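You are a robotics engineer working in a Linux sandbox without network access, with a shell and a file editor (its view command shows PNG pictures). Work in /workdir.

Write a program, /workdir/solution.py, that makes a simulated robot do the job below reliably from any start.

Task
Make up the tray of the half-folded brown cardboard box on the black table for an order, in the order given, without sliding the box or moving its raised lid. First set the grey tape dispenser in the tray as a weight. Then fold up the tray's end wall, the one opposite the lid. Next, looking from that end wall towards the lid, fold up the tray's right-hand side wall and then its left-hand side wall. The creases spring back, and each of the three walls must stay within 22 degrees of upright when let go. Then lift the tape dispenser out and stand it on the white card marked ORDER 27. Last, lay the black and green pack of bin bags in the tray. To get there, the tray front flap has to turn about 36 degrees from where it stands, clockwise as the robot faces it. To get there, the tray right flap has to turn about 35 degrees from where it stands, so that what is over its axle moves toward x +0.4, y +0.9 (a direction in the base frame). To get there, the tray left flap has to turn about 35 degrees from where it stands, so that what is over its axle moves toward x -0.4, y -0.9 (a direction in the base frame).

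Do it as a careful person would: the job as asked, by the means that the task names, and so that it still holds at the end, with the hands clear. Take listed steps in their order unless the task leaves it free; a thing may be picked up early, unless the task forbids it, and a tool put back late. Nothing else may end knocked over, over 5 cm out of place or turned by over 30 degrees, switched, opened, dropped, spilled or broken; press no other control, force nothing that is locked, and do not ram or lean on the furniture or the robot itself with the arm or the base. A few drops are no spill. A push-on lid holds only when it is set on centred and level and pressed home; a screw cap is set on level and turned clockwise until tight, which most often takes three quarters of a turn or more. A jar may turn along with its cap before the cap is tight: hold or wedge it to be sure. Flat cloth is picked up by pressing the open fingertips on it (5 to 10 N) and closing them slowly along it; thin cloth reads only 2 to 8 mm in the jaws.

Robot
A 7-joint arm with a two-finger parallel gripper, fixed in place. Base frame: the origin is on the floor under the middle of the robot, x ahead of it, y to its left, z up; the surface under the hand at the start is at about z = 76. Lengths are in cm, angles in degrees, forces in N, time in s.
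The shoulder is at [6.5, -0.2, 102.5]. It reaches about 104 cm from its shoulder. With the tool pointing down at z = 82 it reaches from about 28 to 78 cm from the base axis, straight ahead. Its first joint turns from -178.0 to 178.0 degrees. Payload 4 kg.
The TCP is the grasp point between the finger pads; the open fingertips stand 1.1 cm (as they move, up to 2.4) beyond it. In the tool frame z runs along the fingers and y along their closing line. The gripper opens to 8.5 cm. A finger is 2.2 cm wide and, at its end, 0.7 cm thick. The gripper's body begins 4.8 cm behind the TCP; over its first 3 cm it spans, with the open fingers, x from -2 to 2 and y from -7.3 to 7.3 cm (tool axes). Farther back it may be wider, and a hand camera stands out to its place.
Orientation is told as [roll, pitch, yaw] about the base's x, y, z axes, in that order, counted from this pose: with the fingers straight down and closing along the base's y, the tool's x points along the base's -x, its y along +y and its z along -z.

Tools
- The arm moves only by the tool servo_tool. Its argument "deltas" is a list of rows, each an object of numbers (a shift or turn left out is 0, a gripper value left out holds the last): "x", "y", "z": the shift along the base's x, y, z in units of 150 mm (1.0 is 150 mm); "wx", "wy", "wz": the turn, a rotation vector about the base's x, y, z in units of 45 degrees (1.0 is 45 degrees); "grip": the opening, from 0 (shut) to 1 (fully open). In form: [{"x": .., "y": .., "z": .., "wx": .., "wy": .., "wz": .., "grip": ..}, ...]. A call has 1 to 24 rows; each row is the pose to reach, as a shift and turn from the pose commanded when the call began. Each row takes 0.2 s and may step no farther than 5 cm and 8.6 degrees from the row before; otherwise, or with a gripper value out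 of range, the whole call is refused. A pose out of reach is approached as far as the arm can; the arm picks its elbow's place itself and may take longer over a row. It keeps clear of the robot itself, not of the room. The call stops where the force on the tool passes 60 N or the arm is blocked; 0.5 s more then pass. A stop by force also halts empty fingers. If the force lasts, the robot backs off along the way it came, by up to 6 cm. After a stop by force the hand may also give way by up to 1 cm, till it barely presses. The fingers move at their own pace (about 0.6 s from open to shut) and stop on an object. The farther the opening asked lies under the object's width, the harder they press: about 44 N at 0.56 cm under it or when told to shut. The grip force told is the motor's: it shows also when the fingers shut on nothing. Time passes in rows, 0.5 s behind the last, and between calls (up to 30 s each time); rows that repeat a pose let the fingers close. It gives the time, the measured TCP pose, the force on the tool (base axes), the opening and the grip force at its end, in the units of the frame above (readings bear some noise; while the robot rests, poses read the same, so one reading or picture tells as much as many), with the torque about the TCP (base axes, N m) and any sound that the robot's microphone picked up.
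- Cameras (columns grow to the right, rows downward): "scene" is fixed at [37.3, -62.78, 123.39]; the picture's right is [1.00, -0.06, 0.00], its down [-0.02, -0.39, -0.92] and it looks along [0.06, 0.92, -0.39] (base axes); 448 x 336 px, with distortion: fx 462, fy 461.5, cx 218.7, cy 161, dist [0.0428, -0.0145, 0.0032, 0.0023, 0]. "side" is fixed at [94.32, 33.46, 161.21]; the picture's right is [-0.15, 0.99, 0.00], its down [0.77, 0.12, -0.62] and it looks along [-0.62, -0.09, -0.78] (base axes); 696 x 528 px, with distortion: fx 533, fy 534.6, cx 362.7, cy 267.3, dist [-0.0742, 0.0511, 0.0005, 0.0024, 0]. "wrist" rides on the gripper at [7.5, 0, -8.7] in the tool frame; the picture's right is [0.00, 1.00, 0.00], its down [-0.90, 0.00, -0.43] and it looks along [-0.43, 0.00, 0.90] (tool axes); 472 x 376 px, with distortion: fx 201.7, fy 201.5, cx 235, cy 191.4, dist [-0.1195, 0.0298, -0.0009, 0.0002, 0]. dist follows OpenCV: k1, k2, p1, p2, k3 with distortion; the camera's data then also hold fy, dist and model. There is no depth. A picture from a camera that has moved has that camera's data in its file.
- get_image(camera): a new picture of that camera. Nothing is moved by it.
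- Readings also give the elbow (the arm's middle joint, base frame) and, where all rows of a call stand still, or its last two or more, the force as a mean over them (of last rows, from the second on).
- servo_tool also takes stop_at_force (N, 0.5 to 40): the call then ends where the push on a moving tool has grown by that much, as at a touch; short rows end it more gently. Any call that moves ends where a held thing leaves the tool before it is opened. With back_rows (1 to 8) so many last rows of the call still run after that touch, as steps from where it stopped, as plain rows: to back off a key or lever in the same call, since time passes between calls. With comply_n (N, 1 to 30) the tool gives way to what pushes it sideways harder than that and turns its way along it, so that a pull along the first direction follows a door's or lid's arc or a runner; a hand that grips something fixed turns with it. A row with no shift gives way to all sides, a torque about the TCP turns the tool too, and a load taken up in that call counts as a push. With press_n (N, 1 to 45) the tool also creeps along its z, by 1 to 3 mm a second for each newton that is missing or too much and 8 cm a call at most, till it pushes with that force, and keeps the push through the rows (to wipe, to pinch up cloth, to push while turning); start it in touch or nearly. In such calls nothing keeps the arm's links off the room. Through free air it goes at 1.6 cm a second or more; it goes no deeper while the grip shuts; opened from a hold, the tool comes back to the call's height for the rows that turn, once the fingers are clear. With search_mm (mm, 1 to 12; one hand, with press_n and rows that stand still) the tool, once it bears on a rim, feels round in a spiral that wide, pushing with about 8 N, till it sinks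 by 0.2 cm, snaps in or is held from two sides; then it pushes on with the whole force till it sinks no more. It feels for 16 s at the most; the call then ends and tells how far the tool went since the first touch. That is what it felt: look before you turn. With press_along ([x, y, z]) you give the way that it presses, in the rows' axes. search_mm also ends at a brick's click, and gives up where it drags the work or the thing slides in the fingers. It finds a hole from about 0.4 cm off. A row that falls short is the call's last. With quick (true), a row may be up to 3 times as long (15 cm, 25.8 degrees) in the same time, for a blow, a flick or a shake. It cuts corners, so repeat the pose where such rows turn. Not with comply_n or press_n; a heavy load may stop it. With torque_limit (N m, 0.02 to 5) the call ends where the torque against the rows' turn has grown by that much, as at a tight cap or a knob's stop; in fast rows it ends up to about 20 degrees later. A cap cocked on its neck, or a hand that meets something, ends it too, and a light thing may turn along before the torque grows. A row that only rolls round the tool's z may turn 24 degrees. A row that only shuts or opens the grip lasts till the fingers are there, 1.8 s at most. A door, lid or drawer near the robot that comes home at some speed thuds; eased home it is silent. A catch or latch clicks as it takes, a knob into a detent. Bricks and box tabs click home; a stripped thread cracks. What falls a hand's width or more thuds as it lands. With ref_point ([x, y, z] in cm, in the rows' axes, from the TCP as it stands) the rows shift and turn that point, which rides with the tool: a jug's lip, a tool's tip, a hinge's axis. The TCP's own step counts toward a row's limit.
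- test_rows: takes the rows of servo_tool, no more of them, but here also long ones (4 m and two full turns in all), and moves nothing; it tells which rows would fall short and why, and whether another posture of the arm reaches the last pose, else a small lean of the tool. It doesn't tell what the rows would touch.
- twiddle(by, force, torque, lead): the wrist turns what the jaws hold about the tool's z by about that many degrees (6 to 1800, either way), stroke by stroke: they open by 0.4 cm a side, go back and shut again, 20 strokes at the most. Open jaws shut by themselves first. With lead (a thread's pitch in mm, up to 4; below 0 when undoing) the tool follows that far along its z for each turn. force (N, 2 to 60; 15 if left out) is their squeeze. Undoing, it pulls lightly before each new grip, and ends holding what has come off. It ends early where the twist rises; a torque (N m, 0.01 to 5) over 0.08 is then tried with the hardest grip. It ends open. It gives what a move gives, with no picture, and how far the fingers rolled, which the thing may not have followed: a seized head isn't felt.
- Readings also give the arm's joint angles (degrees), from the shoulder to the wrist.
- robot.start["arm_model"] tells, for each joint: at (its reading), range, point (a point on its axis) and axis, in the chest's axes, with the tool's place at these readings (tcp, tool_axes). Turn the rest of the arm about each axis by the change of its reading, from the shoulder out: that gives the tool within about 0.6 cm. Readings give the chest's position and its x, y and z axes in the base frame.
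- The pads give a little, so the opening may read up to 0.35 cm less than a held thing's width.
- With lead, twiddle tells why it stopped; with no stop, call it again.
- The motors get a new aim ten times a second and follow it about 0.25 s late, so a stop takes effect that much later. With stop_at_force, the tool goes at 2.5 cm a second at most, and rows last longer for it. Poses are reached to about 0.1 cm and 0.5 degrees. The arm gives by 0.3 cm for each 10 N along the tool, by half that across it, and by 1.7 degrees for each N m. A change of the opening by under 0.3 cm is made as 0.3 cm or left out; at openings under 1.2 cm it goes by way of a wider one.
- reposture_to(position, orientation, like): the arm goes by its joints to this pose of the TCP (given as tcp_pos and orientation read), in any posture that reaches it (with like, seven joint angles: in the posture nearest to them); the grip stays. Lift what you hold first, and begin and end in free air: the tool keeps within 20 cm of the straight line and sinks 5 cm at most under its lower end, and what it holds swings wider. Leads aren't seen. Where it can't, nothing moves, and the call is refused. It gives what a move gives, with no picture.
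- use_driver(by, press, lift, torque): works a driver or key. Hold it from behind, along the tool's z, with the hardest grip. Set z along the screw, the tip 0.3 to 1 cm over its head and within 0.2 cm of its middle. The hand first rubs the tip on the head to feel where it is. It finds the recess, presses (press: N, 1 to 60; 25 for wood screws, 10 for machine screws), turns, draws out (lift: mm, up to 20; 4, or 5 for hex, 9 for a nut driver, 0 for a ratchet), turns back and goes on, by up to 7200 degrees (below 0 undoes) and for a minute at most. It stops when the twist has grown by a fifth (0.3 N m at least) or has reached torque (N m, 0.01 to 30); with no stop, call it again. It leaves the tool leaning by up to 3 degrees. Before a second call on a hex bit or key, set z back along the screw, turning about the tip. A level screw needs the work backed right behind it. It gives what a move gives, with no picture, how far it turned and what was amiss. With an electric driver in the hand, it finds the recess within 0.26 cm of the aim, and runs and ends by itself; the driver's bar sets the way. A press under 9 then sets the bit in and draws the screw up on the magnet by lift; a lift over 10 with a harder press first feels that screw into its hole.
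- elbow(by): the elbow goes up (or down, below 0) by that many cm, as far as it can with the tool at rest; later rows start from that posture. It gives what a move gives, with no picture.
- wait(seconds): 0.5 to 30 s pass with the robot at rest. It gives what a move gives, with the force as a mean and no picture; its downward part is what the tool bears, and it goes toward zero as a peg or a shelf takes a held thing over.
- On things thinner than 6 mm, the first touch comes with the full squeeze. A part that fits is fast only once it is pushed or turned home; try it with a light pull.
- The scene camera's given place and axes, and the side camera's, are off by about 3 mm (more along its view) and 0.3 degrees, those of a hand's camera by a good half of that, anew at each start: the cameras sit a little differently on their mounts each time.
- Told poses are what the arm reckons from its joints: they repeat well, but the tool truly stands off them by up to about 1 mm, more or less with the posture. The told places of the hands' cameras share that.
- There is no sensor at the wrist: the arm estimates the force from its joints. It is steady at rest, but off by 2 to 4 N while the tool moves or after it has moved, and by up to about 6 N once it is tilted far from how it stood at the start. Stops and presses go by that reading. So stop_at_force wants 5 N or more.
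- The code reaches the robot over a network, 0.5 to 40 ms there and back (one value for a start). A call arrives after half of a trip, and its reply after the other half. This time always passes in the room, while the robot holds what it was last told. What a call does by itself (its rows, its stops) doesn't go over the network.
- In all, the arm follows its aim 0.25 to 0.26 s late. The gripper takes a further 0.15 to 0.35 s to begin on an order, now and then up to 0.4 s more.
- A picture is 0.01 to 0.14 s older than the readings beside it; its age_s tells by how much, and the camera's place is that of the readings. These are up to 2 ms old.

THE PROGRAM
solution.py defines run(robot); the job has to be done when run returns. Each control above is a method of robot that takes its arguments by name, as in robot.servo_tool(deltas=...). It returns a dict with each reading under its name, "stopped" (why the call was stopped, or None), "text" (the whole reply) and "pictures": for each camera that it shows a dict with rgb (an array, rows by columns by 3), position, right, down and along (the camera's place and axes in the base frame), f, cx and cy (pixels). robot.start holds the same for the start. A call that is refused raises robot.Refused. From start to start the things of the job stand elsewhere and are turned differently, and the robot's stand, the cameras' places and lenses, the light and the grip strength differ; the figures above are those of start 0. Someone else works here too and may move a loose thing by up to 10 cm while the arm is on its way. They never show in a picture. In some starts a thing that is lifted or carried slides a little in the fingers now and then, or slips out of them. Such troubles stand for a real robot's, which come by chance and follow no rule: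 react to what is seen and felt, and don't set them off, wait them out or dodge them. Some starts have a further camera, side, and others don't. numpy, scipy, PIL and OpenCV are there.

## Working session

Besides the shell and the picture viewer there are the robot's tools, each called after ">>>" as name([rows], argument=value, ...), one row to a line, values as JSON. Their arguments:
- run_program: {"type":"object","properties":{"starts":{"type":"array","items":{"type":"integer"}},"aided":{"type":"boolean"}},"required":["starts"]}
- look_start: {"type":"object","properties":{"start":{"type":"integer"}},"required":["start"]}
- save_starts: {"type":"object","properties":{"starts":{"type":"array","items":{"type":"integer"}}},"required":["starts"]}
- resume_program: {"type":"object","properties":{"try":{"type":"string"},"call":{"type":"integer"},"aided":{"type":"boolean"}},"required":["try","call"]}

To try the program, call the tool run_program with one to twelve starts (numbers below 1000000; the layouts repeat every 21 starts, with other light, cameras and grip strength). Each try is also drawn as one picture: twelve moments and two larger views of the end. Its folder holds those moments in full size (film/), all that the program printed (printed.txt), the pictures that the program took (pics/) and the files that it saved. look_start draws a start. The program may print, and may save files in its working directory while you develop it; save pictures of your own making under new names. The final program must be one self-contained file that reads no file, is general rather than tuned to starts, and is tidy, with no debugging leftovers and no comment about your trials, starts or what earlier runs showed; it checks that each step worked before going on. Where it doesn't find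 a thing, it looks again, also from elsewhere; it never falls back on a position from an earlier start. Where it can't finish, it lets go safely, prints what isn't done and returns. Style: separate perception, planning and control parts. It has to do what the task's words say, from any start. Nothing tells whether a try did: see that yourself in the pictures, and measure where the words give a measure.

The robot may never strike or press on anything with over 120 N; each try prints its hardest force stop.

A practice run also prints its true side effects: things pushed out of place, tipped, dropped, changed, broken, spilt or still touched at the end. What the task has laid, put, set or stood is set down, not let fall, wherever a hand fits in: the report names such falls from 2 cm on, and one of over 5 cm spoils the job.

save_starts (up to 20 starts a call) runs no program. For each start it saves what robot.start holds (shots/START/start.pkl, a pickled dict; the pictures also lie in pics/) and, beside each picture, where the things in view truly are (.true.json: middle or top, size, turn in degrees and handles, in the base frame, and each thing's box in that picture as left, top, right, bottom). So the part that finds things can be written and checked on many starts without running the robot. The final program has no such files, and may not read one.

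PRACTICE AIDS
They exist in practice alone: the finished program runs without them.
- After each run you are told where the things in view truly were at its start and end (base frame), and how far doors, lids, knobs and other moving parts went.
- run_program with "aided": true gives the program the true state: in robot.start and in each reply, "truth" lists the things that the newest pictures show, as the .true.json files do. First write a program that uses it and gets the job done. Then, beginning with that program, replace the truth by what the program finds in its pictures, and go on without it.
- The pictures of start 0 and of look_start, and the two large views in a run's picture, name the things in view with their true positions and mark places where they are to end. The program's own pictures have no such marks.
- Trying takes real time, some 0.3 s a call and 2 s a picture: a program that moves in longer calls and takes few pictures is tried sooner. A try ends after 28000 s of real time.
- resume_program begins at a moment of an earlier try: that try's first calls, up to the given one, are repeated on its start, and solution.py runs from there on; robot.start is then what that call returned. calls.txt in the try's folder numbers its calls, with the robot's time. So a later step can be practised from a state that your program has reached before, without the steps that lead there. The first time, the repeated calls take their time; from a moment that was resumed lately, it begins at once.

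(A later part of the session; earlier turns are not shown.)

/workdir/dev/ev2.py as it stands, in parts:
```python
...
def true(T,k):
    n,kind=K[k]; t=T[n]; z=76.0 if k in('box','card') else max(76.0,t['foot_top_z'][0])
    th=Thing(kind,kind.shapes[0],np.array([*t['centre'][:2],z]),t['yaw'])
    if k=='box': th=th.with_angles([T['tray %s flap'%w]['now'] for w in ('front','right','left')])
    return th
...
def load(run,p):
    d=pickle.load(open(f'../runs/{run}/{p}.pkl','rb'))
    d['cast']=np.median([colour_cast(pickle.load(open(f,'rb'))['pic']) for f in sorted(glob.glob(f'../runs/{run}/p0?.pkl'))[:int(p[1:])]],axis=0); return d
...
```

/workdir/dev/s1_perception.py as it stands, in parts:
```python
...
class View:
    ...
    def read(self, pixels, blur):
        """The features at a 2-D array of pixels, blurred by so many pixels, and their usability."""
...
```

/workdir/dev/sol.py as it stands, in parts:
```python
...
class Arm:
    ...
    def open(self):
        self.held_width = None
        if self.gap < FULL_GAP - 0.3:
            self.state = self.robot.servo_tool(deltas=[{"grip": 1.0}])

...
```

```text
truly, at the start (base frame, cm): tape dispenser middle [75.0, -4.2, 79.6], turned 45.0 degrees; half-folded box middle [55.2, 19.8, 76.1], turned -25.0 degrees; tray front flap middle [43.1, 25.4, 78.4], turned to 54.0 degrees (shut 90.0, open 0.0); tray right flap middle [49.6, 9.0, 78.4], turned to 55.0 degrees (shut 90.0, open 0.0); tray left flap middle [59.9, 31.1, 78.4], turned to 55.0 degrees (shut 90.0, open 0.0); order card middle [31.1, 38.2, 76.1], turned 45.0 degrees; roll of bin bags middle [33.3, 58.6, 78.6], turned 45.0 degrees; tray left corner tab middle [48.5, 35.1, 79.7], turned to 64.0 degrees (shut 90.0, open 0.0); tray right corner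 tab middle [39.5, 15.5, 79.8], turned to 81.0 degrees (shut 90.0, open 0.0); lid front flap middle [71.8, 12.0, 100.0], turned to 74.0 degrees (shut 74.0, open 0.0); lid left corner tab middle [75.7, 22.3, 100.7], turned to 85.4 degrees (shut 85.0, open 0.0); lid right corner tab middle [66.5, 2.5, 100.7], turned to 85.4 degrees (shut 85.0, open 0.0); lid left flap middle [75.6, 23.8, 88.5], turned to 73.0 degrees (shut 73.0, open 0.0); lid right flap middle [65.2, 1.6, 88.5], turned to 73.0 degrees (shut 73.0, open 0.0); kitchen roll pack middle [70.3, 56.6, 106.0], turned -46.0 degrees; lid top flap middle [72.9, 11.5, 87.4], turned to 82.0 degrees (shut 82.0, open 0.0)
truly, at the end (base frame, cm): tape dispenser middle [30.8, 38.5, 79.8], turned -134.0 degrees; half-folded box middle [55.2, 19.8, 76.1], turned -25.0 degrees; tray front flap middle [44.1, 25.0, 78.8], turned to 78.3 degrees (shut 90.0, open 0.0); tray right flap middle [50.3, 10.5, 78.9], turned to 90.5 degrees (shut 90.0, open 0.0); tray left flap middle [59.3, 29.8, 78.9], turned to 86.9 degrees (shut 90.0, open 0.0); order card middle [31.2, 38.2, 76.1], turned 45.0 degrees; roll of bin bags middle [56.0, 19.9, 78.8], turned -25.0 degrees; lid right corner tab middle [66.5, 2.5, 100.7], turned to 85.4 degrees (shut 85.0, open 0.0); lid front flap middle [71.8, 12.1, 100.0], turned to 74.0 degrees (shut 74.0, open 0.0); lid left corner tab middle [75.7, 22.3, 100.7], turned to 85.4 degrees (shut 85.0, open 0.0); tray right corner tab middle [41.2, 15.9, 79.7], turned to 121.7 degrees (shut 90.0, open 0.0); lid right flap middle [65.2, 1.6, 88.5], turned to 73.0 degrees (shut 73.0, open 0.0); tray left corner tab middle [49.3, 33.2, 79.8], turned to 116.6 degrees (shut 90.0, open 0.0); lid top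 flap middle [72.9, 11.6, 87.4], turned to 82.0 degrees (shut 82.0, open 0.0); lid left flap middle [75.6, 23.8, 88.5], turned to 73.0 degrees (shut 73.0, open 0.0); lid right back tab middle [63.3, 2.0, 77.6], turned to 87.7 degrees (shut 88.0, open 0.0)
truly, parts that move: tray front flap turns from 90 (shut) to 0 (open) degrees: 54 at the start, 53.9 to 99.8 on the way, 78.3 at the end; tray right flap turns from 90 (shut) to 0 (open) degrees: 55 at the start, 54.9 to 108.4 on the way, 90.5 at the end; tray left flap turns from 90 (shut) to 0 (open) degrees: 55 at the start, 54.9 to 104.3 on the way, 86.9 at the end; tray left corner tab turns from 90 (shut) to 0 (open) degrees: 64 at the start, 64 to 132.7 on the way, 116.6 at the end; tray right corner tab turns from 90 (shut) to 0 (open) degrees: 81 at the start, -0.1 to 139.5 on the way, 121.7 at the end; lid front flap turns from 74 (shut) to 0 (open) degrees: 74 at the start, 74 to 74 on the way, 74 at the end; lid left corner tab turns from 85 (shut) to 0 (open) degrees: 85.4 at the start, 85.4 to 85.4 on the way, 85.4 at the end; lid right corner tab turns from 85 (shut) to 0 (open) degrees: 85.4 at the start, 85.4 to 85.4 on the way, 85.4 at the end
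Done.

start 181: the program ran to its end; ended at 262 s after 126 calls; force stops 0; side effects: none; picture: runs/056_start181/film.png
truly, at the start (base frame, cm): tape dispenser middle [67.9, -4.2, 79.6], turned 45.0 degrees; half-folded box middle [48.1, 19.8, 76.1], turned -25.0 degrees; tray front flap middle [36.0, 25.4, 78.4], turned to 54.0 degrees (shut 90.0, open 0.0); tray right flap middle [42.5, 9.0, 78.4], turned to 55.0 degrees (shut 90.0, open 0.0); tray left flap middle [52.8, 31.1, 78.4], turned to 55.0 degrees (shut 90.0, open 0.0); order card middle [24.0, 38.2, 76.1], turned 45.0 degrees; roll of bin bags middle [26.2, 58.6, 78.6], turned 45.0 degrees; box lid middle [-1.7, 67.9, 106.5], turned to -0.0 degrees (shut 0.0, open 98.0); takeaway box middle [-2.0, 67.6, 104.6], turned -138.0 degrees; box lid middle [-1.9, 68.4, 100.1], turned to -0.0 degrees (shut 0.0, open 98.0); box lid middle [-3.5, 69.4, 112.9], turned to -0.0 degrees (shut 0.0, open 98.0); takeaway box middle [-3.8, 69.2, 111.1], turned -139.0 degrees; takeaway box middle [-2.2, 68.1, 98.2], turned -139.0 degrees; takeaway box middle [-4.2, 69.8, 117.5], turned -138.0 degrees; box lid middle [-2.6, 69.0, 93.6], turned to -0.0 degrees (shut 0.0, open 98.0); box lid middle [-3.9, 70.0, 119.4], turned to -0.0 degrees (shut 0.0, open 98.0)
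truly, at the end (base frame, cm): tape dispenser middle [23.8, 38.1, 79.8], turned -135.0 degrees; half-folded box middle [48.2, 19.6, 76.1], turned -25.0 degrees; tray front flap middle [37.3, 24.7, 78.9], turned to 80.4 degrees (shut 90.0, open 0.0); tray right flap middle [43.3, 10.0, 78.9], turned to 86.4 degrees (shut 90.0, open 0.0); tray left flap middle [52.3, 29.4, 78.9], turned to 89.9 degrees (shut 90.0, open 0.0); order card middle [24.0, 38.2, 76.1], turned 45.0 degrees; roll of bin bags middle [48.2, 19.5, 78.8], turned -25.0 degrees; lid front flap middle [64.9, 11.8, 100.0], turned to 74.0 degrees (shut 74.0, open 0.0); lid right corner tab middle [59.6, 2.3, 100.7], turned to 85.4 degrees (shut 85.0, open 0.0); lid left corner tab middle [68.8, 22.1, 100.7], turned to 85.4 degrees (shut 85.0, open 0.0); lid right flap middle [58.3, 1.4, 88.5], turned to 73.0 degrees (shut 73.0, open 0.0); lid top flap middle [66.0, 11.3, 87.4], turned to 82.0 degrees (shut 82.0, open 0.0); tray right corner tab middle [34.4, 15.5, 79.7], turned to 118.0 degrees (shut 90.0, open 0.0); lid left flap middle [68.7, 23.6, 88.5], turned to 73.0 degrees (shut 73.0, open 0.0); tray left corner tab middle [42.3, 32.7, 79.7], turned to 123.3 degrees (shut 90.0, open 0.0); lid right back tab middle [56.3, 1.8, 77.6], turned to 87.7 degrees (shut 88.0, open 0.0)
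truly, parts that move: tray front flap turns from 90 (shut) to 0 (open) degrees: 54 at the start, 53.9 to 101.8 on the way, 80.4 at the end; tray right flap turns from 90 (shut) to 0 (open) degrees: 55 at the start, 54.9 to 104.6 on the way, 86.4 at the end; tray left flap turns from 90 (shut) to 0 (open) degrees: 55 at the start, 54.9 to 107.7 on the way, 89.9 at the end; box lid turns from 0 (shut) to 98 (open) degrees: -0 at the start, -0 to -0 on the way, -0 at the end; box lid turns from 0 (shut) to 98 (open) degrees: -0 at the start, -0 to -0 on the way, -0 at the end; box lid turns from 0 (shut) to 98 (open) degrees: -0 at the start, -0 to -0 on the way, -0 at the end; box lid turns from 0 (shut) to 98 (open) degrees: -0 at the start, -0 to -0 on the way, -0 at the end; box lid turns from 0 (shut) to 98 (open) degrees: -0 at the start, -0 to -0 on the way, -0 at the end
Trying again: the thing slipped out of the fingers.
Done.

start 182: the program ran to its end; ended at 245 s after 112 calls; force stops 0; side effects: none; picture: runs/056_start182/film.png
truly, at the start (base frame, cm): tape dispenser middle [64.3, 6.4, 79.6], turned 45.0 degrees; half-folded box middle [44.5, 30.4, 76.1], turned -25.0 degrees; tray front flap middle [32.5, 36.0, 78.4], turned to 54.0 degrees (shut 90.0, open 0.0); tray right flap middle [38.9, 19.6, 78.4], turned to 55.0 degrees (shut 90.0, open 0.0); tray left flap middle [49.2, 41.7, 78.4], turned to 55.0 degrees (shut 90.0, open 0.0); order card middle [20.5, 48.8, 76.1], turned 45.0 degrees; roll of bin bags middle [22.7, 69.2, 78.6], turned 45.0 degrees; lid right corner tab middle [55.9, 13.1, 100.7], turned to 85.4 degrees (shut 85.0, open 0.0); lid front flap middle [61.2, 22.7, 100.0], turned to 74.0 degrees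 (shut 74.0, open 0.0); lid right flap middle [54.6, 12.2, 88.5], turned to 73.0 degrees (shut 73.0, open 0.0); lid left corner tab middle [65.1, 32.9, 100.7], turned to 85.4 degrees (shut 85.0, open 0.0); tray right corner tab middle [28.8, 26.1, 79.8], turned to 81.0 degrees (shut 90.0, open 0.0); lid top flap middle [62.3, 22.2, 87.4], turned to 82.0 degrees (shut 82.0, open 0.0); lid right back tab middle [52.6, 12.6, 77.6], turned to 87.7 degrees (shut 88.0, open 0.0); lid left flap middle [65.0, 34.4, 88.5], turned to 73.0 degrees (shut 73.0, open 0.0); lid back flap middle [57.9, 24.2, 76.1], turned to -0.0 degrees (shut 98.0, open 0.0)
truly, at the end (base frame, cm): tape dispenser middle [20.6, 48.8, 79.8], turned 46.0 degrees; half-folded box middle [44.5, 30.4, 76.1], turned -25.0 degrees; tray front flap middle [33.6, 35.5, 78.9], turned to 80.9 degrees (shut 90.0, open 0.0); tray right flap middle [39.6, 21.0, 78.9], turned to 88.3 degrees (shut 90.0, open 0.0); tray left flap middle [48.6, 40.3, 78.9], turned to 88.4 degrees (shut 90.0, open 0.0); order card middle [20.5, 48.8, 76.1], turned 45.0 degrees; roll of bin bags middle [44.5, 30.7, 78.8], turned -26.0 degrees; lid right corner tab middle [55.9, 13.1, 100.7], turned to 85.4 degrees (shut 85.0, open 0.0); lid front flap middle [61.2, 22.7, 100.0], turned to 74.0 degrees (shut 74.0, open 0.0); lid left corner tab middle [65.1, 32.9, 100.7], turned to 85.4 degrees (shut 85.0, open 0.0); lid right flap middle [54.6, 12.2, 88.5], turned to 73.0 degrees (shut 73.0, open 0.0); tray right corner tab middle [30.7, 26.4, 79.7], turned to 121.5 degrees (shut 90.0, open 0.0); lid top flap middle [62.3, 22.2, 87.4], turned to 82.0 degrees (shut 82.0, open 0.0); lid left flap middle [65.0, 34.4, 88.5], turned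 to 73.0 degrees (shut 73.0, open 0.0); tray left corner tab middle [38.7, 43.6, 79.7], turned to 122.0 degrees (shut 90.0, open 0.0); lid right back tab middle [52.6, 12.6, 77.6], turned to 87.7 degrees (shut 88.0, open 0.0)
truly, parts that move: tray front flap turns from 90 (shut) to 0 (open) degrees: 54 at the start, 53.9 to 103.1 on the way, 80.9 at the end; tray right flap turns from 90 (shut) to 0 (open) degrees: 55 at the start, 54.9 to 106.2 on the way, 88.3 at the end; tray left flap turns from 90 (shut) to 0 (open) degrees: 55 at the start, 54.9 to 106 on the way, 88.4 at the end; lid right corner tab turns from 85 (shut) to 0 (open) degrees: 85.4 at the start, 85.4 to 85.4 on the way, 85.4 at the end; lid front flap turns from 74 (shut) to 0 (open) degrees: 74 at the start, 74 to 74 on the way, 74 at the end; lid right flap turns from 73 (shut) to 0 (open) degrees: 73 at the start, 73 to 73 on the way, 73 at the end; lid left corner tab turns from 85 (shut) to 0 (open) degrees: 85.4 at the start, 85.4 to 85.4 on the way, 85.4 at the end; tray right corner tab turns from 90 (shut) to 0 (open) degrees: 81 at the start, 81 to 139.5 on the way, 121.5 at the end
Done.

start 183: the program ran to its end; ended at 233 s after 111 calls; force stops 0; side effects: none; picture: runs/056_start183/film.png
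truly, at the start (base frame, cm): tape dispenser middle [67.9, -4.2, 79.6], turned 45.0 degrees; half-folded box middle [48.1, 19.8, 76.1], turned -25.0 degrees; tray front flap middle [36.0, 25.4, 78.4], turned to 54.0 degrees (shut 90.0, open 0.0); tray right flap middle [42.5, 9.0, 78.4], turned to 55.0 degrees (shut 90.0, open 0.0); tray left flap middle [52.8, 31.1, 78.4], turned to 55.0 degrees (shut 90.0, open 0.0); order card middle [24.0, 38.2, 76.1], turned 45.0 degrees; roll of bin bags middle [26.2, 58.6, 78.6], turned 45.0 degrees; tray right corner tab middle [32.4, 15.5, 79.8], turned to 81.0 degrees (shut 90.0, open 0.0); tray left corner tab middle [41.4, 35.1, 79.7], turned to 64.0 degrees (shut 90.0, open 0.0); lid front flap middle [64.7, 12.1, 100.0], turned to 74.0 degrees (shut 74.0, open 0.0); lid right corner tab middle [59.4, 2.5, 100.7], turned to 85.4 degrees (shut 85.0, open 0.0); lid left corner tab middle [68.6, 22.3, 100.7], turned to 85.4 degrees (shut 85.0, open 0.0); lid right flap middle [58.1, 1.6, 88.5], turned to 73.0 degrees (shut 73.0, open 0.0); lid left flap middle [68.5, 23.8, 88.5], turned to 73.0 degrees (shut 73.0, open 0.0); lid top flap middle [65.8, 11.6, 87.4], turned to 82.0 degrees (shut 82.0, open 0.0); lid back flap middle [61.5, 13.6, 76.1], turned to -0.0 degrees (shut 98.0, open 0.0)
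truly, at the end (base frame, cm): tape dispenser middle [23.8, 38.1, 79.8], turned -135.0 degrees; half-folded box middle [48.1, 19.8, 76.1], turned -25.0 degrees; tray front flap middle [37.1, 24.9, 78.8], turned to 79.8 degrees (shut 90.0, open 0.0); tray right flap middle [43.1, 10.3, 78.9], turned to 88.4 degrees (shut 90.0, open 0.0); tray left flap middle [52.1, 29.7, 78.9], turned to 88.4 degrees (shut 90.0, open 0.0); order card middle [24.0, 38.3, 76.1], turned 45.0 degrees; roll of bin bags middle [47.9, 19.6, 78.8], turned -25.0 degrees; lid front flap middle [64.7, 12.0, 100.0], turned to 74.0 degrees (shut 74.0, open 0.0); lid right corner tab middle [59.4, 2.5, 100.7], turned to 85.4 degrees (shut 85.0, open 0.0); lid left corner tab middle [68.6, 22.2, 100.7], turned to 85.4 degrees (shut 85.0, open 0.0); lid right flap middle [58.1, 1.6, 88.5], turned to 73.0 degrees (shut 73.0, open 0.0); lid top flap middle [65.8, 11.5, 87.4], turned to 82.0 degrees (shut 82.0, open 0.0); tray right corner tab middle [34.2, 15.8, 79.7], turned to 120.4 degrees (shut 90.0, open 0.0); lid left flap middle [68.5, 23.8, 88.5], turned to 73.0 degrees (shut 73.0, open 0.0); tray left corner tab middle [42.2, 33.0, 79.7], turned to 120.3 degrees (shut 90.0, open 0.0); lid right back tab middle [56.2, 2.0, 77.6], turned to 87.7 degrees (shut 88.0, open 0.0)
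truly, parts that move: tray front flap turns from 90 (shut) to 0 (open) degrees: 54 at the start, 53.9 to 101.7 on the way, 79.8 at the end; tray right flap turns from 90 (shut) to 0 (open) degrees: 55 at the start, 54.9 to 106.2 on the way, 88.4 at the end; tray left flap turns from 90 (shut) to 0 (open) degrees: 55 at the start, 54.9 to 106.2 on the way, 88.4 at the end; tray right corner tab turns from 90 (shut) to 0 (open) degrees: 81 at the start, 81 to 138.3 on the way, 120.4 at the end; tray left corner tab turns from 90 (shut) to 0 (open) degrees: 64 at the start, 64 to 137.8 on the way, 120.3 at the end; lid front flap turns from 74 (shut) to 0 (open) degrees: 74 at the start, 74 to 74 on the way, 74 at the end; lid right corner tab turns from 85 (shut) to 0 (open) degrees: 85.4 at the start, 85.4 to 85.4 on the way, 85.4 at the end; lid left corner tab turns from 85 (shut) to 0 (open) degrees: 85.4 at the start, 85.4 to 85.4 on the way, 85.4 at the end
Done.

start 184: the program ran to its end; ended at 275 s after 126 calls; force stops 0; side effects: none; picture: runs/056_start184/film.png
truly, at the start (base frame, cm): tape dispenser middle [75.0, 2.8, 79.6], turned 45.0 degrees; half-folded box middle [55.2, 26.9, 76.1], turned -25.0 degrees; tray front flap middle [43.1, 32.5, 78.4], turned to 54.0 degrees (shut 90.0, open 0.0); tray right flap middle [49.6, 16.0, 78.4], turned to 55.0 degrees (shut 90.0, open 0.0); tray left flap middle [59.9, 38.1, 78.4], turned to 55.0 degrees (shut 90.0, open 0.0); order card middle [31.1, 45.3, 76.1], turned 45.0 degrees; roll of bin bags middle [33.3, 65.7, 78.6], turned 45.0 degrees; tray right corner tab middle [39.5, 22.6, 79.8], turned to 81.0 degrees (shut 90.0, open 0.0); tray left corner tab middle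 [48.5, 42.1, 79.7], turned to 64.0 degrees (shut 90.0, open 0.0); box lid middle [5.4, 75.0, 106.5], turned to -0.0 degrees (shut 0.0, open 98.0)
truly, at the end (base frame, cm): tape dispenser middle [31.0, 45.4, 79.8], turned -135.0 degrees; half-folded box middle [55.2, 26.9, 76.1], turned -25.0 degrees; tray front flap middle [44.2, 32.1, 78.8], turned to 80.0 degrees (shut 90.0, open 0.0); tray right flap middle [50.2, 17.5, 78.9], turned to 89.4 degrees (shut 90.0, open 0.0); tray left flap middle [59.3, 36.8, 78.9], turned to 88.4 degrees (shut 90.0, open 0.0); order card middle [31.2, 45.4, 76.1], turned 45.0 degrees; roll of bin bags middle [55.1, 26.9, 78.8], turned -26.0 degrees; lid right corner tab middle [66.5, 9.6, 100.7], turned to 85.4 degrees (shut 85.0, open 0.0); lid front flap middle [71.8, 19.1, 100.0], turned to 74.0 degrees (shut 74.0, open 0.0); tray right corner tab middle [41.3, 23.0, 79.7], turned to 121.9 degrees (shut 90.0, open 0.0); lid right flap middle [65.2, 8.7, 88.5], turned to 73.0 degrees (shut 73.0, open 0.0); lid left corner tab middle [75.7, 29.4, 100.7], turned to 85.4 degrees (shut 85.0, open 0.0); tray left corner tab middle [49.3, 40.1, 79.7], turned to 121.0 degrees (shut 90.0, open 0.0); lid top flap middle [72.9, 18.6, 87.4], turned to 82.0 degrees (shut 82.0, open 0.0); lid left flap middle [75.6, 30.9, 88.5], turned to 73.0 degrees (shut 73.0, open 0.0); lid right back tab middle [63.2, 9.1, 77.6], turned to 87.7 degrees (shut 88.0, open 0.0)
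truly, parts that move: tray front flap turns from 90 (shut) to 0 (open) degrees: 54 at the start, 53.9 to 102.1 on the way, 80 at the end; tray right flap turns from 90 (shut) to 0 (open) degrees: 55 at the start, 54.9 to 107.4 on the way, 89.4 at the end; tray left flap turns from 90 (shut) to 0 (open) degrees: 55 at the start, 54.9 to 105.7 on the way, 88.4 at the end; tray right corner tab turns from 90 (shut) to 0 (open) degrees: 81 at the start, 81 to 139.9 on the way, 121.9 at the end; tray left corner tab turns from 90 (shut) to 0 (open) degrees: 64 at the start, 64 to 137.8 on the way, 121 at the end; box lid turns from 0 (shut) to 98 (open) degrees: -0 at the start, -0 to -0 on the way, -0 at the end; lid right corner tab turns from 85 (shut) to 0 (open) degrees: 85.4 at the start, 85.4 to 85.4 on the way, 85.4 at the end; lid front flap turns from 74 (shut) to 0 (open) degrees: 74 at the start, 74 to 74 on the way, 74 at the end
Trying again: the thing slipped out of the fingers.
Done.

start 185: the program ran to its end; ended at 243 s after 113 calls; force stops 0; side effects: none; picture: runs/056_start185/film.png
truly, at the start (base frame, cm): tape dispenser middle [60.8, 2.9, 79.6], turned 45.0 degrees; half-folded box middle [41.0, 26.9, 76.1], turned -25.0 degrees; tray front flap middle [29.0, 32.5, 78.4], turned to 54.0 degrees (shut 90.0, open 0.0); tray right flap middle [35.4, 16.0, 78.4], turned to 55.0 degrees (shut 90.0, open 0.0); tray left flap middle [45.7, 38.1, 78.4], turned to 55.0 degrees (shut 90.0, open 0.0); order card middle [17.0, 45.3, 76.1], turned 45.0 degrees; roll of bin bags middle [19.1, 65.7, 78.6], turned 45.0 degrees; tray right corner tab middle [25.3, 22.6, 79.8], turned to 81.0 degrees (shut 90.0, open 0.0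); tray left corner tab middle [34.3, 42.1, 79.7], turned to 64.0 degrees (shut 90.0, open 0.0); box lid middle [-8.8, 75.0, 106.5], turned to -0.0 degrees (shut 0.0, open 98.0); takeaway box middle [-9.0, 74.7, 104.6], turned -138.0 degrees; box lid middle [-9.0, 75.5, 100.1], turned to -0.0 degrees (shut 0.0, open 98.0); box lid middle [-10.6, 76.5, 112.9], turned to -0.0 degrees (shut 0.0, open 98.0); takeaway box middle [-10.9, 76.3, 111.1], turned -139.0 degrees; box lid middle [-9.7, 76.0, 93.6], turned to -0.0 degrees (shut 0.0, open 98.0); takeaway box middle [-11.3, 76.8, 117.5], turned -138.0 degrees
truly, at the end (base frame, cm): tape dispenser middle [16.9, 45.2, 79.8], turned 46.0 degrees; half-folded box middle [41.0, 26.8, 76.1], turned -25.0 degrees; tray front flap middle [30.0, 32.0, 78.8], turned to 79.4 degrees (shut 90.0, open 0.0); tray right flap middle [36.0, 17.3, 78.9], turned to 86.0 degrees (shut 90.0, open 0.0); tray left flap middle [45.0, 36.7, 78.9], turned to 89.9 degrees (shut 90.0, open 0.0); order card middle [17.0, 45.5, 76.1], turned 45.0 degrees; roll of bin bags middle [41.4, 26.4, 78.8], turned -25.0 degrees; lid front flap middle [57.6, 19.1, 100.0], turned to 74.0 degrees (shut 74.0, open 0.0); lid right corner tab middle [52.3, 9.5, 100.7], turned to 85.4 degrees (shut 85.0, open 0.0); lid left corner tab middle [61.5, 29.3, 100.7], turned to 85.4 degrees (shut 85.0, open 0.0); lid right flap middle [51.0, 8.6, 88.5], turned to 73.0 degrees (shut 73.0, open 0.0); lid top flap middle [58.7, 18.6, 87.4], turned to 82.0 degrees (shut 82.0, open 0.0); lid left flap middle [61.4, 30.9, 88.5], turned to 73.0 degrees (shut 73.0, open 0.0); tray right corner tab middle [27.1, 22.7, 79.7], turned to 115.9 degrees (shut 90.0, open 0.0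); tray left corner tab middle [35.0, 40.0, 79.7], turned to 122.7 degrees (shut 90.0, open 0.0); lid back flap middle [54.4, 20.6, 76.1], turned to -0.0 degrees (shut 98.0, open 0.0)
truly, parts that move: tray front flap turns from 90 (shut) to 0 (open) degrees: 54 at the start, 53.9 to 101.6 on the way, 79.4 at the end; tray right flap turns from 90 (shut) to 0 (open) degrees: 55 at the start, 54.9 to 104 on the way, 86 at the end; tray left flap turns from 90 (shut) to 0 (open) degrees: 55 at the start, 54.9 to 107.5 on the way, 89.9 at the end; tray right corner tab turns from 90 (shut) to 0 (open) degrees: 81 at the start, -0.1 to 134.1 on the way, 115.9 at the end; tray left corner tab turns from 90 (shut) to 0 (open) degrees: 64 at the start, 64 to 139.8 on the way, 122.7 at the end; box lid turns from 0 (shut) to 98 (open) degrees: -0 at the start, -0 to -0 on the way, -0 at the end; box lid turns from 0 (shut) to 98 (open) degrees: -0 at the start, -0 to -0 on the way, -0 at the end; box lid turns from 0 (shut) to 98 (open) degrees: -0 at the start, -0 to -0 on the way, -0 at the end
Done.
```

```bash
cd /workdir && python3 - <<'E'
import glob,re,pickle
n=0;low=[]
for f in sorted(glob.glob('runs/*/log.txt')):
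    for m in re.finditer(r'flaps \[([^\]]*)\]',open(f).read()):
        v=eval('['+m.group(1)+']')
        if len(v)>3 and v[3] is not None:
            n+=1
            if v[3]<50: low.append((f,v))
print(n,len(low)); print(low[:6])
import json
for f in sorted(glob.glob('shots/*/pics/*.true.json')+glob.glob('shots/*/*.true.json'))[:200]:
    d=json.load(open(f)); d=d if isinstance(d,list) else d.get('things',d)
    for t in d:
        if 'tray right corner' in t.get('name','') and abs(t.get('now',81)-81)>5: print(f,t['name'],t.get('centre'),t.get('now'))
E
for s in 176 181 184; do echo == $s; grep -n "left the tool\|stopped\|stop" runs/056_start$s/calls.txt | head; done; head -3 runs/056_start176/calls.txt
```

```text
1112 0
[]
shots/24/pics/000_scene.true.json tray right corner tab [68.4, -22.5, 64.5] -0.1
shots/24/pics/000_scene.true.json tray right corner tab [68.3, -22.4, 63.9] -0.0
shots/24/pics/000_side.true.json tray right corner tab [68.4, -22.5, 64.5] -0.1
shots/24/pics/000_side.true.json tray right corner tab [68.3, -22.4, 63.9] -0.0
shots/24/pics/000_wrist.true.json tray right corner tab [68.4, -22.5, 64.5] -0.1
shots/24/pics/000_wrist.true.json tray right corner tab [68.3, -22.4, 63.9] -0.0
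shots/36/pics/000_scene.true.json tray right corner tab [64.9, -26.0, 64.5] -0.1
shots/36/pics/000_side.true.json tray right corner tab [64.9, -26.0, 64.5] -0.1
shots/36/pics/000_wrist.true.json tray right corner tab [64.9, -26.0, 64.5] -0.1
shots/37/pics/000_scene.true.json tray right corner tab [72.0, -19.0, 64.5] -0.1
shots/37/pics/000_side.true.json tray right corner tab [72.0, -19.0, 64.5] -0.1
shots/37/pics/000_wrist.true.json tray right corner tab [72.0, -19.0, 64.5] -0.1
== 176
== 181
== 184
1 1.1 s servo_tool
2 6.9 s reposture_to
3 7.6 s servo_tool
```

View /workdir/runs/056_start176/film.png

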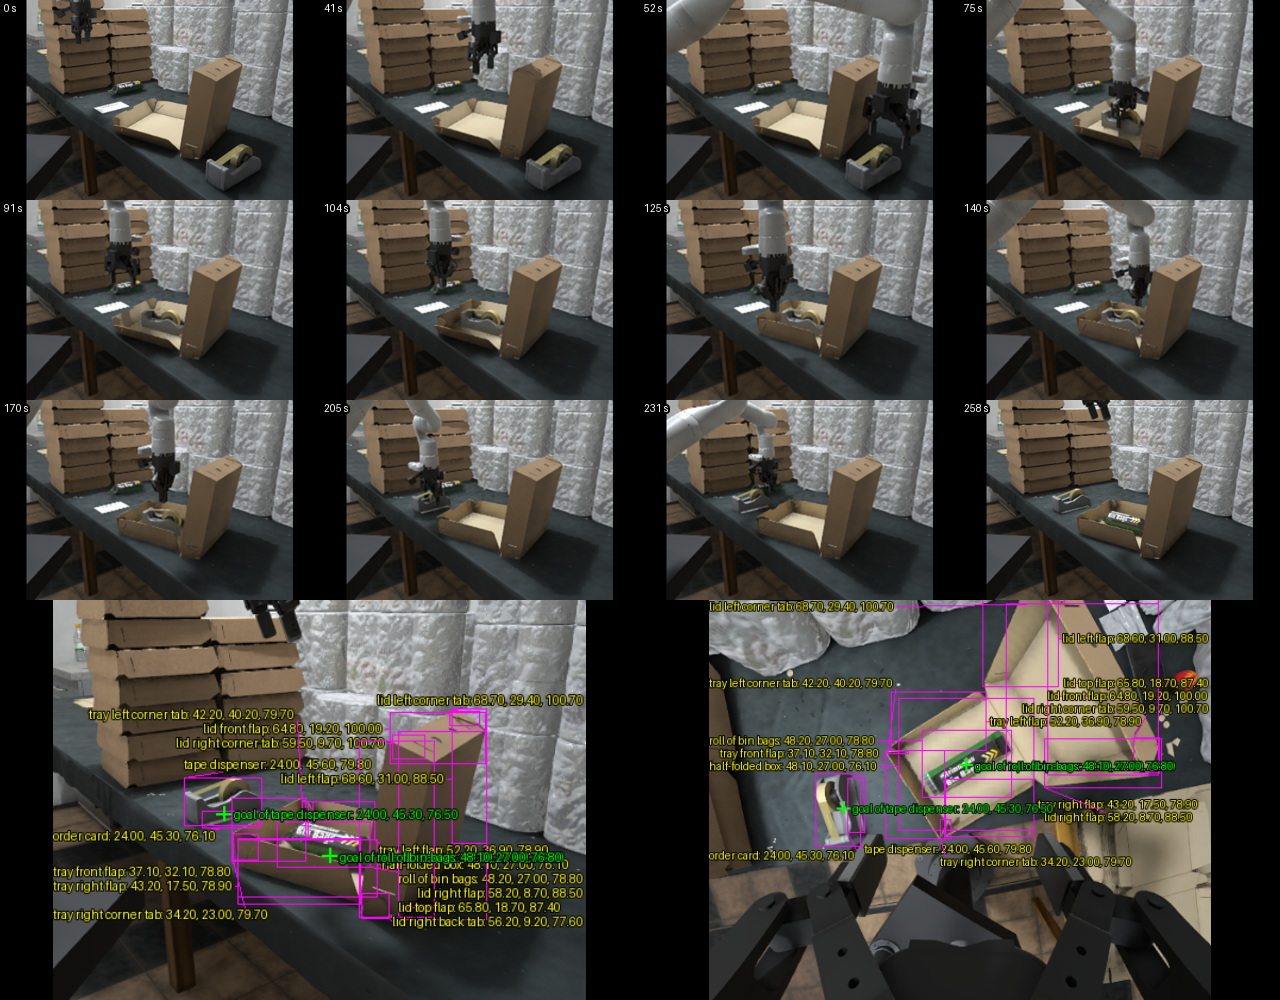

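>>> run_program(starts=[186,187,188,189,190,191,192,193,194,195,196,197])

```text
start 186: the program ran to its end; ended at 348 s after 158 calls; force stops 0; side effects: none; picture: runs/057_start186/film.png
truly, at the start (base frame, cm): tape dispenser middle [75.0, 2.9, 79.6], turned 45.0 degrees; half-folded box middle [55.1, 26.9, 76.1], turned -25.0 degrees; tray front flap middle [43.1, 32.5, 78.4], turned to 54.0 degrees (shut 90.0, open 0.0); tray right flap middle [49.5, 16.1, 78.4], turned to 55.0 degrees (shut 90.0, open 0.0); tray left flap middle [59.8, 38.1, 78.4], turned to 55.0 degrees (shut 90.0, open 0.0); order card middle [31.1, 45.3, 76.1], turned 45.0 degrees; roll of bin bags middle [33.3, 65.7, 78.6], turned 45.0 degrees; tray right corner tab middle [39.4, 22.6, 79.8], turned to 81.0 degrees (shut 90.0, open 0.0); lid front flap middle [71.8, 19.1, 100.0], turned to 74.0 degrees (shut 74.0, open 0.0); lid right corner tab middle [66.5, 9.6, 100.7], turned to 85.4 degrees (shut 85.0, open 0.0); tray left corner tab middle [48.4, 42.1, 79.7], turned to 64.0 degrees (shut 90.0, open 0.0); lid left corner tab middle [75.7, 29.4, 100.7], turned to 85.4 degrees (shut 85.0, open 0.0); lid right flap middle [65.2, 8.7, 88.5], turned to 73.0 degrees (shut 73.0, open 0.0); lid top flap middle [72.9, 18.6, 87.4], turned to 82.0 degrees (shut 82.0, open 0.0); lid left flap middle [75.6, 30.9, 88.5], turned to 73.0 degrees (shut 73.0, open 0.0); lid back flap middle [68.5, 20.7, 76.1], turned to -0.0 degrees (shut 98.0, open 0.0)
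truly, at the end (base frame, cm): tape dispenser middle [31.0, 44.9, 79.8], turned -135.0 degrees; half-folded box middle [55.1, 26.8, 76.1], turned -25.0 degrees; tray front flap middle [44.1, 32.0, 78.8], turned to 78.6 degrees (shut 90.0, open 0.0); tray right flap middle [50.1, 17.3, 78.9], turned to 87.5 degrees (shut 90.0, open 0.0); tray left flap middle [59.2, 36.7, 78.9], turned to 88.8 degrees (shut 90.0, open 0.0); order card middle [31.2, 45.3, 76.1], turned 45.0 degrees; roll of bin bags middle [55.2, 27.0, 78.8], turned -25.0 degrees; lid right corner tab middle [66.4, 9.5, 100.7], turned to 85.4 degrees (shut 85.0, open 0.0); lid front flap middle [71.8, 19.1, 100.0], turned to 74.0 degrees (shut 74.0, open 0.0); tray right corner tab middle [41.2, 22.8, 79.8], turned to 117.6 degrees (shut 90.0, open 0.0); lid right flap middle [65.2, 8.6, 88.5], turned to 73.0 degrees (shut 73.0, open 0.0); lid left corner tab middle [75.7, 29.3, 100.7], turned to 85.4 degrees (shut 85.0, open 0.0); tray left corner tab middle [49.2, 40.1, 79.7], turned to 120.1 degrees (shut 90.0, open 0.0); lid top flap middle [72.8, 18.6, 87.4], turned to 82.0 degrees (shut 82.0, open 0.0); lid left flap middle [75.5, 30.9, 88.5], turned to 73.0 degrees (shut 73.0, open 0.0); lid right back tab middle [63.2, 9.1, 77.6], turned to 87.7 degrees (shut 88.0, open 0.0)
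truly, parts that move: tray front flap turns from 90 (shut) to 0 (open) degrees: 54 at the start, 53.9 to 100.7 on the way, 78.6 at the end; tray right flap turns from 90 (shut) to 0 (open) degrees: 55 at the start, 54.9 to 105.5 on the way, 87.5 at the end; tray left flap turns from 90 (shut) to 0 (open) degrees: 55 at the start, 54.9 to 106.5 on the way, 88.8 at the end; tray right corner tab turns from 90 (shut) to 0 (open) degrees: 81 at the start, 81 to 135.7 on the way, 117.6 at the end; lid front flap turns from 74 (shut) to 0 (open) degrees: 74 at the start, 74 to 74 on the way, 74 at the end; lid right corner tab turns from 85 (shut) to 0 (open) degrees: 85.4 at the start, 85.4 to 85.4 on the way, 85.4 at the end; tray left corner tab turns from 90 (shut) to 0 (open) degrees: 64 at the start, 64 to 137.9 on the way, 120.1 at the end; lid left corner tab turns from 85 (shut) to 0 (open) degrees: 85.4 at the start, 85.4 to 85.4 on the way, 85.4 at the end
Trying again: the thing slipped out of the fingers.
Trying again: the thing slipped out of the fingers.
Trying again: the thing slipped out of the fingers.
Done.

start 187: the program ran to its end; ended at 311 s after 150 calls; force stops 0; side effects: none; picture: runs/057_start187/film.png
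truly, at the start (base frame, cm): tape dispenser middle [71.4, -0.7, 79.6], turned 45.0 degrees; half-folded box middle [51.6, 23.4, 76.1], turned -25.0 degrees; tray front flap middle [39.6, 29.0, 78.4], turned to 54.0 degrees (shut 90.0, open 0.0); tray right flap middle [46.0, 12.5, 78.4], turned to 55.0 degrees (shut 90.0, open 0.0); tray left flap middle [56.3, 34.6, 78.4], turned to 55.0 degrees (shut 90.0, open 0.0); order card middle [27.6, 41.7, 76.1], turned 45.0 degrees; roll of bin bags middle [29.7, 62.2, 78.6], turned 45.0 degrees; box lid middle [1.9, 71.4, 106.5], turned to -0.0 degrees (shut 0.0, open 98.0); box lid middle [1.7, 71.9, 100.1], turned to -0.0 degrees (shut 0.0, open 98.0); takeaway box middle [1.4, 71.7, 98.2], turned -139.0 degrees; box lid middle [0.9, 72.5, 93.6], turned to -0.0 degrees (shut 0.0, open 98.0); box lid middle [0.0, 73.0, 112.9], turned to -0.0 degrees (shut 0.0, open 98.0); takeaway box middle [0.6, 72.2, 91.8], turned -138.0 degrees; box lid middle [1.6, 71.9, 87.2], turned to -0.0 degrees (shut 0.0, open 98.0); box lid middle [-0.4, 73.6, 119.4], turned to -0.0 degrees (shut 0.0, open 98.0); takeaway box middle [1.4, 71.7, 85.3], turned -137.0 degrees
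truly, at the end (base frame, cm): tape dispenser middle [27.5, 41.7, 79.8], turned -135.0 degrees; half-folded box middle [51.6, 23.4, 76.1], turned -25.0 degrees; tray front flap middle [40.6, 28.6, 78.8], turned to 78.4 degrees (shut 90.0, open 0.0); tray right flap middle [46.7, 14.0, 78.9], turned to 88.8 degrees (shut 90.0, open 0.0); tray left flap middle [55.7, 33.4, 78.9], turned to 86.6 degrees (shut 90.0, open 0.0); order card middle [27.7, 41.7, 76.1], turned 45.0 degrees; roll of bin bags middle [52.3, 23.2, 78.8], turned -24.0 degrees; lid right corner tab middle [63.0, 6.1, 100.7], turned to 85.4 degrees (shut 85.0, open 0.0); lid front flap middle [68.3, 15.6, 100.0], turned to 74.0 degrees (shut 74.0, open 0.0); lid left corner tab middle [72.2, 25.9, 100.7], turned to 85.4 degrees (shut 85.0, open 0.0); tray right corner tab middle [37.7, 19.4, 79.7], turned to 119.8 degrees (shut 90.0, open 0.0); lid right flap middle [61.7, 5.2, 88.5], turned to 73.0 degrees (shut 73.0, open 0.0); lid top flap middle [69.3, 15.1, 87.4], turned to 82.0 degrees (shut 82.0, open 0.0); tray left corner tab middle [45.8, 36.7, 79.8], turned to 116.4 degrees (shut 90.0, open 0.0); lid left flap middle [72.1, 27.4, 88.5], turned to 73.0 degrees (shut 73.0, open 0.0); lid right back tab middle [59.7, 5.6, 77.6], turned to 87.7 degrees (shut 88.0, open 0.0)
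truly, parts that move: tray front flap turns from 90 (shut) to 0 (open) degrees: 54 at the start, 53.9 to 100.5 on the way, 78.4 at the end; tray right flap turns from 90 (shut) to 0 (open) degrees: 55 at the start, 54.9 to 107 on the way, 88.8 at the end; tray left flap turns from 90 (shut) to 0 (open) degrees: 55 at the start, 54.9 to 104.6 on the way, 86.6 at the end; box lid turns from 0 (shut) to 98 (open) degrees: -0 at the start, -0 to -0 on the way, -0 at the end; box lid turns from 0 (shut) to 98 (open) degrees: -0 at the start, -0 to -0 on the way, -0 at the end; box lid turns from 0 (shut) to 98 (open) degrees: -0 at the start, -0 to -0 on the way, -0 at the end; box lid turns from 0 (shut) to 98 (open) degrees: -0 at the start, -0 to -0 on the way, -0 at the end; box lid turns from 0 (shut) to 98 (open) degrees: -0 at the start, -0 to -0 on the way, -0 at the end
Trying again: the pack of bin bags is not where it was.
Trying again: the pack of bin bags is not where it was.
Done.

start 188: the program ran to its end; ended at 284 s after 133 calls; force stops 0; side effects: none; picture: runs/057_start188/film.png
truly, at the start (base frame, cm): tape dispenser middle [75.0, 2.8, 79.6], turned 45.0 degrees; half-folded box middle [55.2, 26.9, 76.1], turned -25.0 degrees; tray front flap middle [43.1, 32.5, 78.4], turned to 54.0 degrees (shut 90.0, open 0.0); tray right flap middle [49.6, 16.0, 78.4], turned to 55.0 degrees (shut 90.0, open 0.0); tray left flap middle [59.9, 38.1, 78.4], turned to 55.0 degrees (shut 90.0, open 0.0); order card middle [31.1, 45.3, 76.1], turned 45.0 degrees; roll of bin bags middle [33.3, 65.7, 78.6], turned 45.0 degrees; tray right corner tab middle [39.5, 22.6, 79.8], turned to 81.0 degrees (shut 90.0, open 0.0); tray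 left corner tab middle [48.5, 42.1, 79.7], turned to 64.0 degrees (shut 90.0, open 0.0)
truly, at the end (base frame, cm): tape dispenser middle [30.4, 45.0, 79.8], turned -135.0 degrees; half-folded box middle [55.2, 26.8, 76.1], turned -25.0 degrees; tray front flap middle [44.0, 32.0, 78.8], turned to 77.1 degrees (shut 90.0, open 0.0); tray right flap middle [50.2, 17.3, 78.9], turned to 87.6 degrees (shut 90.0, open 0.0); tray left flap middle [59.2, 36.7, 78.9], turned to 88.6 degrees (shut 90.0, open 0.0); order card middle [31.1, 45.3, 76.1], turned 45.0 degrees; roll of bin bags middle [55.3, 26.6, 78.8], turned -25.0 degrees; lid right corner tab middle [66.5, 9.5, 100.7], turned to 85.4 degrees (shut 85.0, open 0.0); lid front flap middle [71.8, 19.1, 100.0], turned to 74.0 degrees (shut 74.0, open 0.0); tray right corner tab middle [41.1, 22.8, 79.8], turned to 116.6 degrees (shut 90.0, open 0.0); lid right flap middle [65.2, 8.6, 88.5], turned to 73.0 degrees (shut 73.0, open 0.0); lid left corner tab middle [75.7, 29.3, 100.7], turned to 85.4 degrees (shut 85.0, open 0.0); tray left corner tab middle [49.2, 40.2, 79.8], turned to 117.8 degrees (shut 90.0, open 0.0); lid top flap middle [72.9, 18.6, 87.4], turned to 82.0 degrees (shut 82.0, open 0.0); lid left flap middle [75.6, 30.9, 88.5], turned to 73.0 degrees (shut 73.0, open 0.0); lid right back tab middle [63.2, 9.1, 77.6], turned to 87.7 degrees (shut 88.0, open 0.0)
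truly, parts that move: tray front flap turns from 90 (shut) to 0 (open) degrees: 54 at the start, 53.9 to 99.4 on the way, 77.1 at the end; tray right flap turns from 90 (shut) to 0 (open) degrees: 55 at the start, 54.9 to 105.5 on the way, 87.6 at the end; tray left flap turns from 90 (shut) to 0 (open) degrees: 55 at the start, 54.9 to 106.4 on the way, 88.6 at the end; tray right corner tab turns from 90 (shut) to 0 (open) degrees: 81 at the start, 81 to 134.2 on the way, 116.6 at the end; tray left corner tab turns from 90 (shut) to 0 (open) degrees: 64 at the start, 64 to 135.7 on the way, 117.8 at the end; box lid turns from 0 (shut) to 98 (open) degrees: -0 at the start, -0 to -0 on the way, -0 at the end; lid right corner tab turns from 85 (shut) to 0 (open) degrees: 85.4 at the start, 85.4 to 85.4 on the way, 85.4 at the end; lid front flap turns from 74 (shut) to 0 (open) degrees: 74 at the start, 74 to 74 on the way, 74 at the end
Trying again: the tape dispenser is not where it was.
Done.

start 189: the program ran to its end; ended at 226 s after 112 calls; force stops 0; side effects: none; picture: runs/057_start189/film.png
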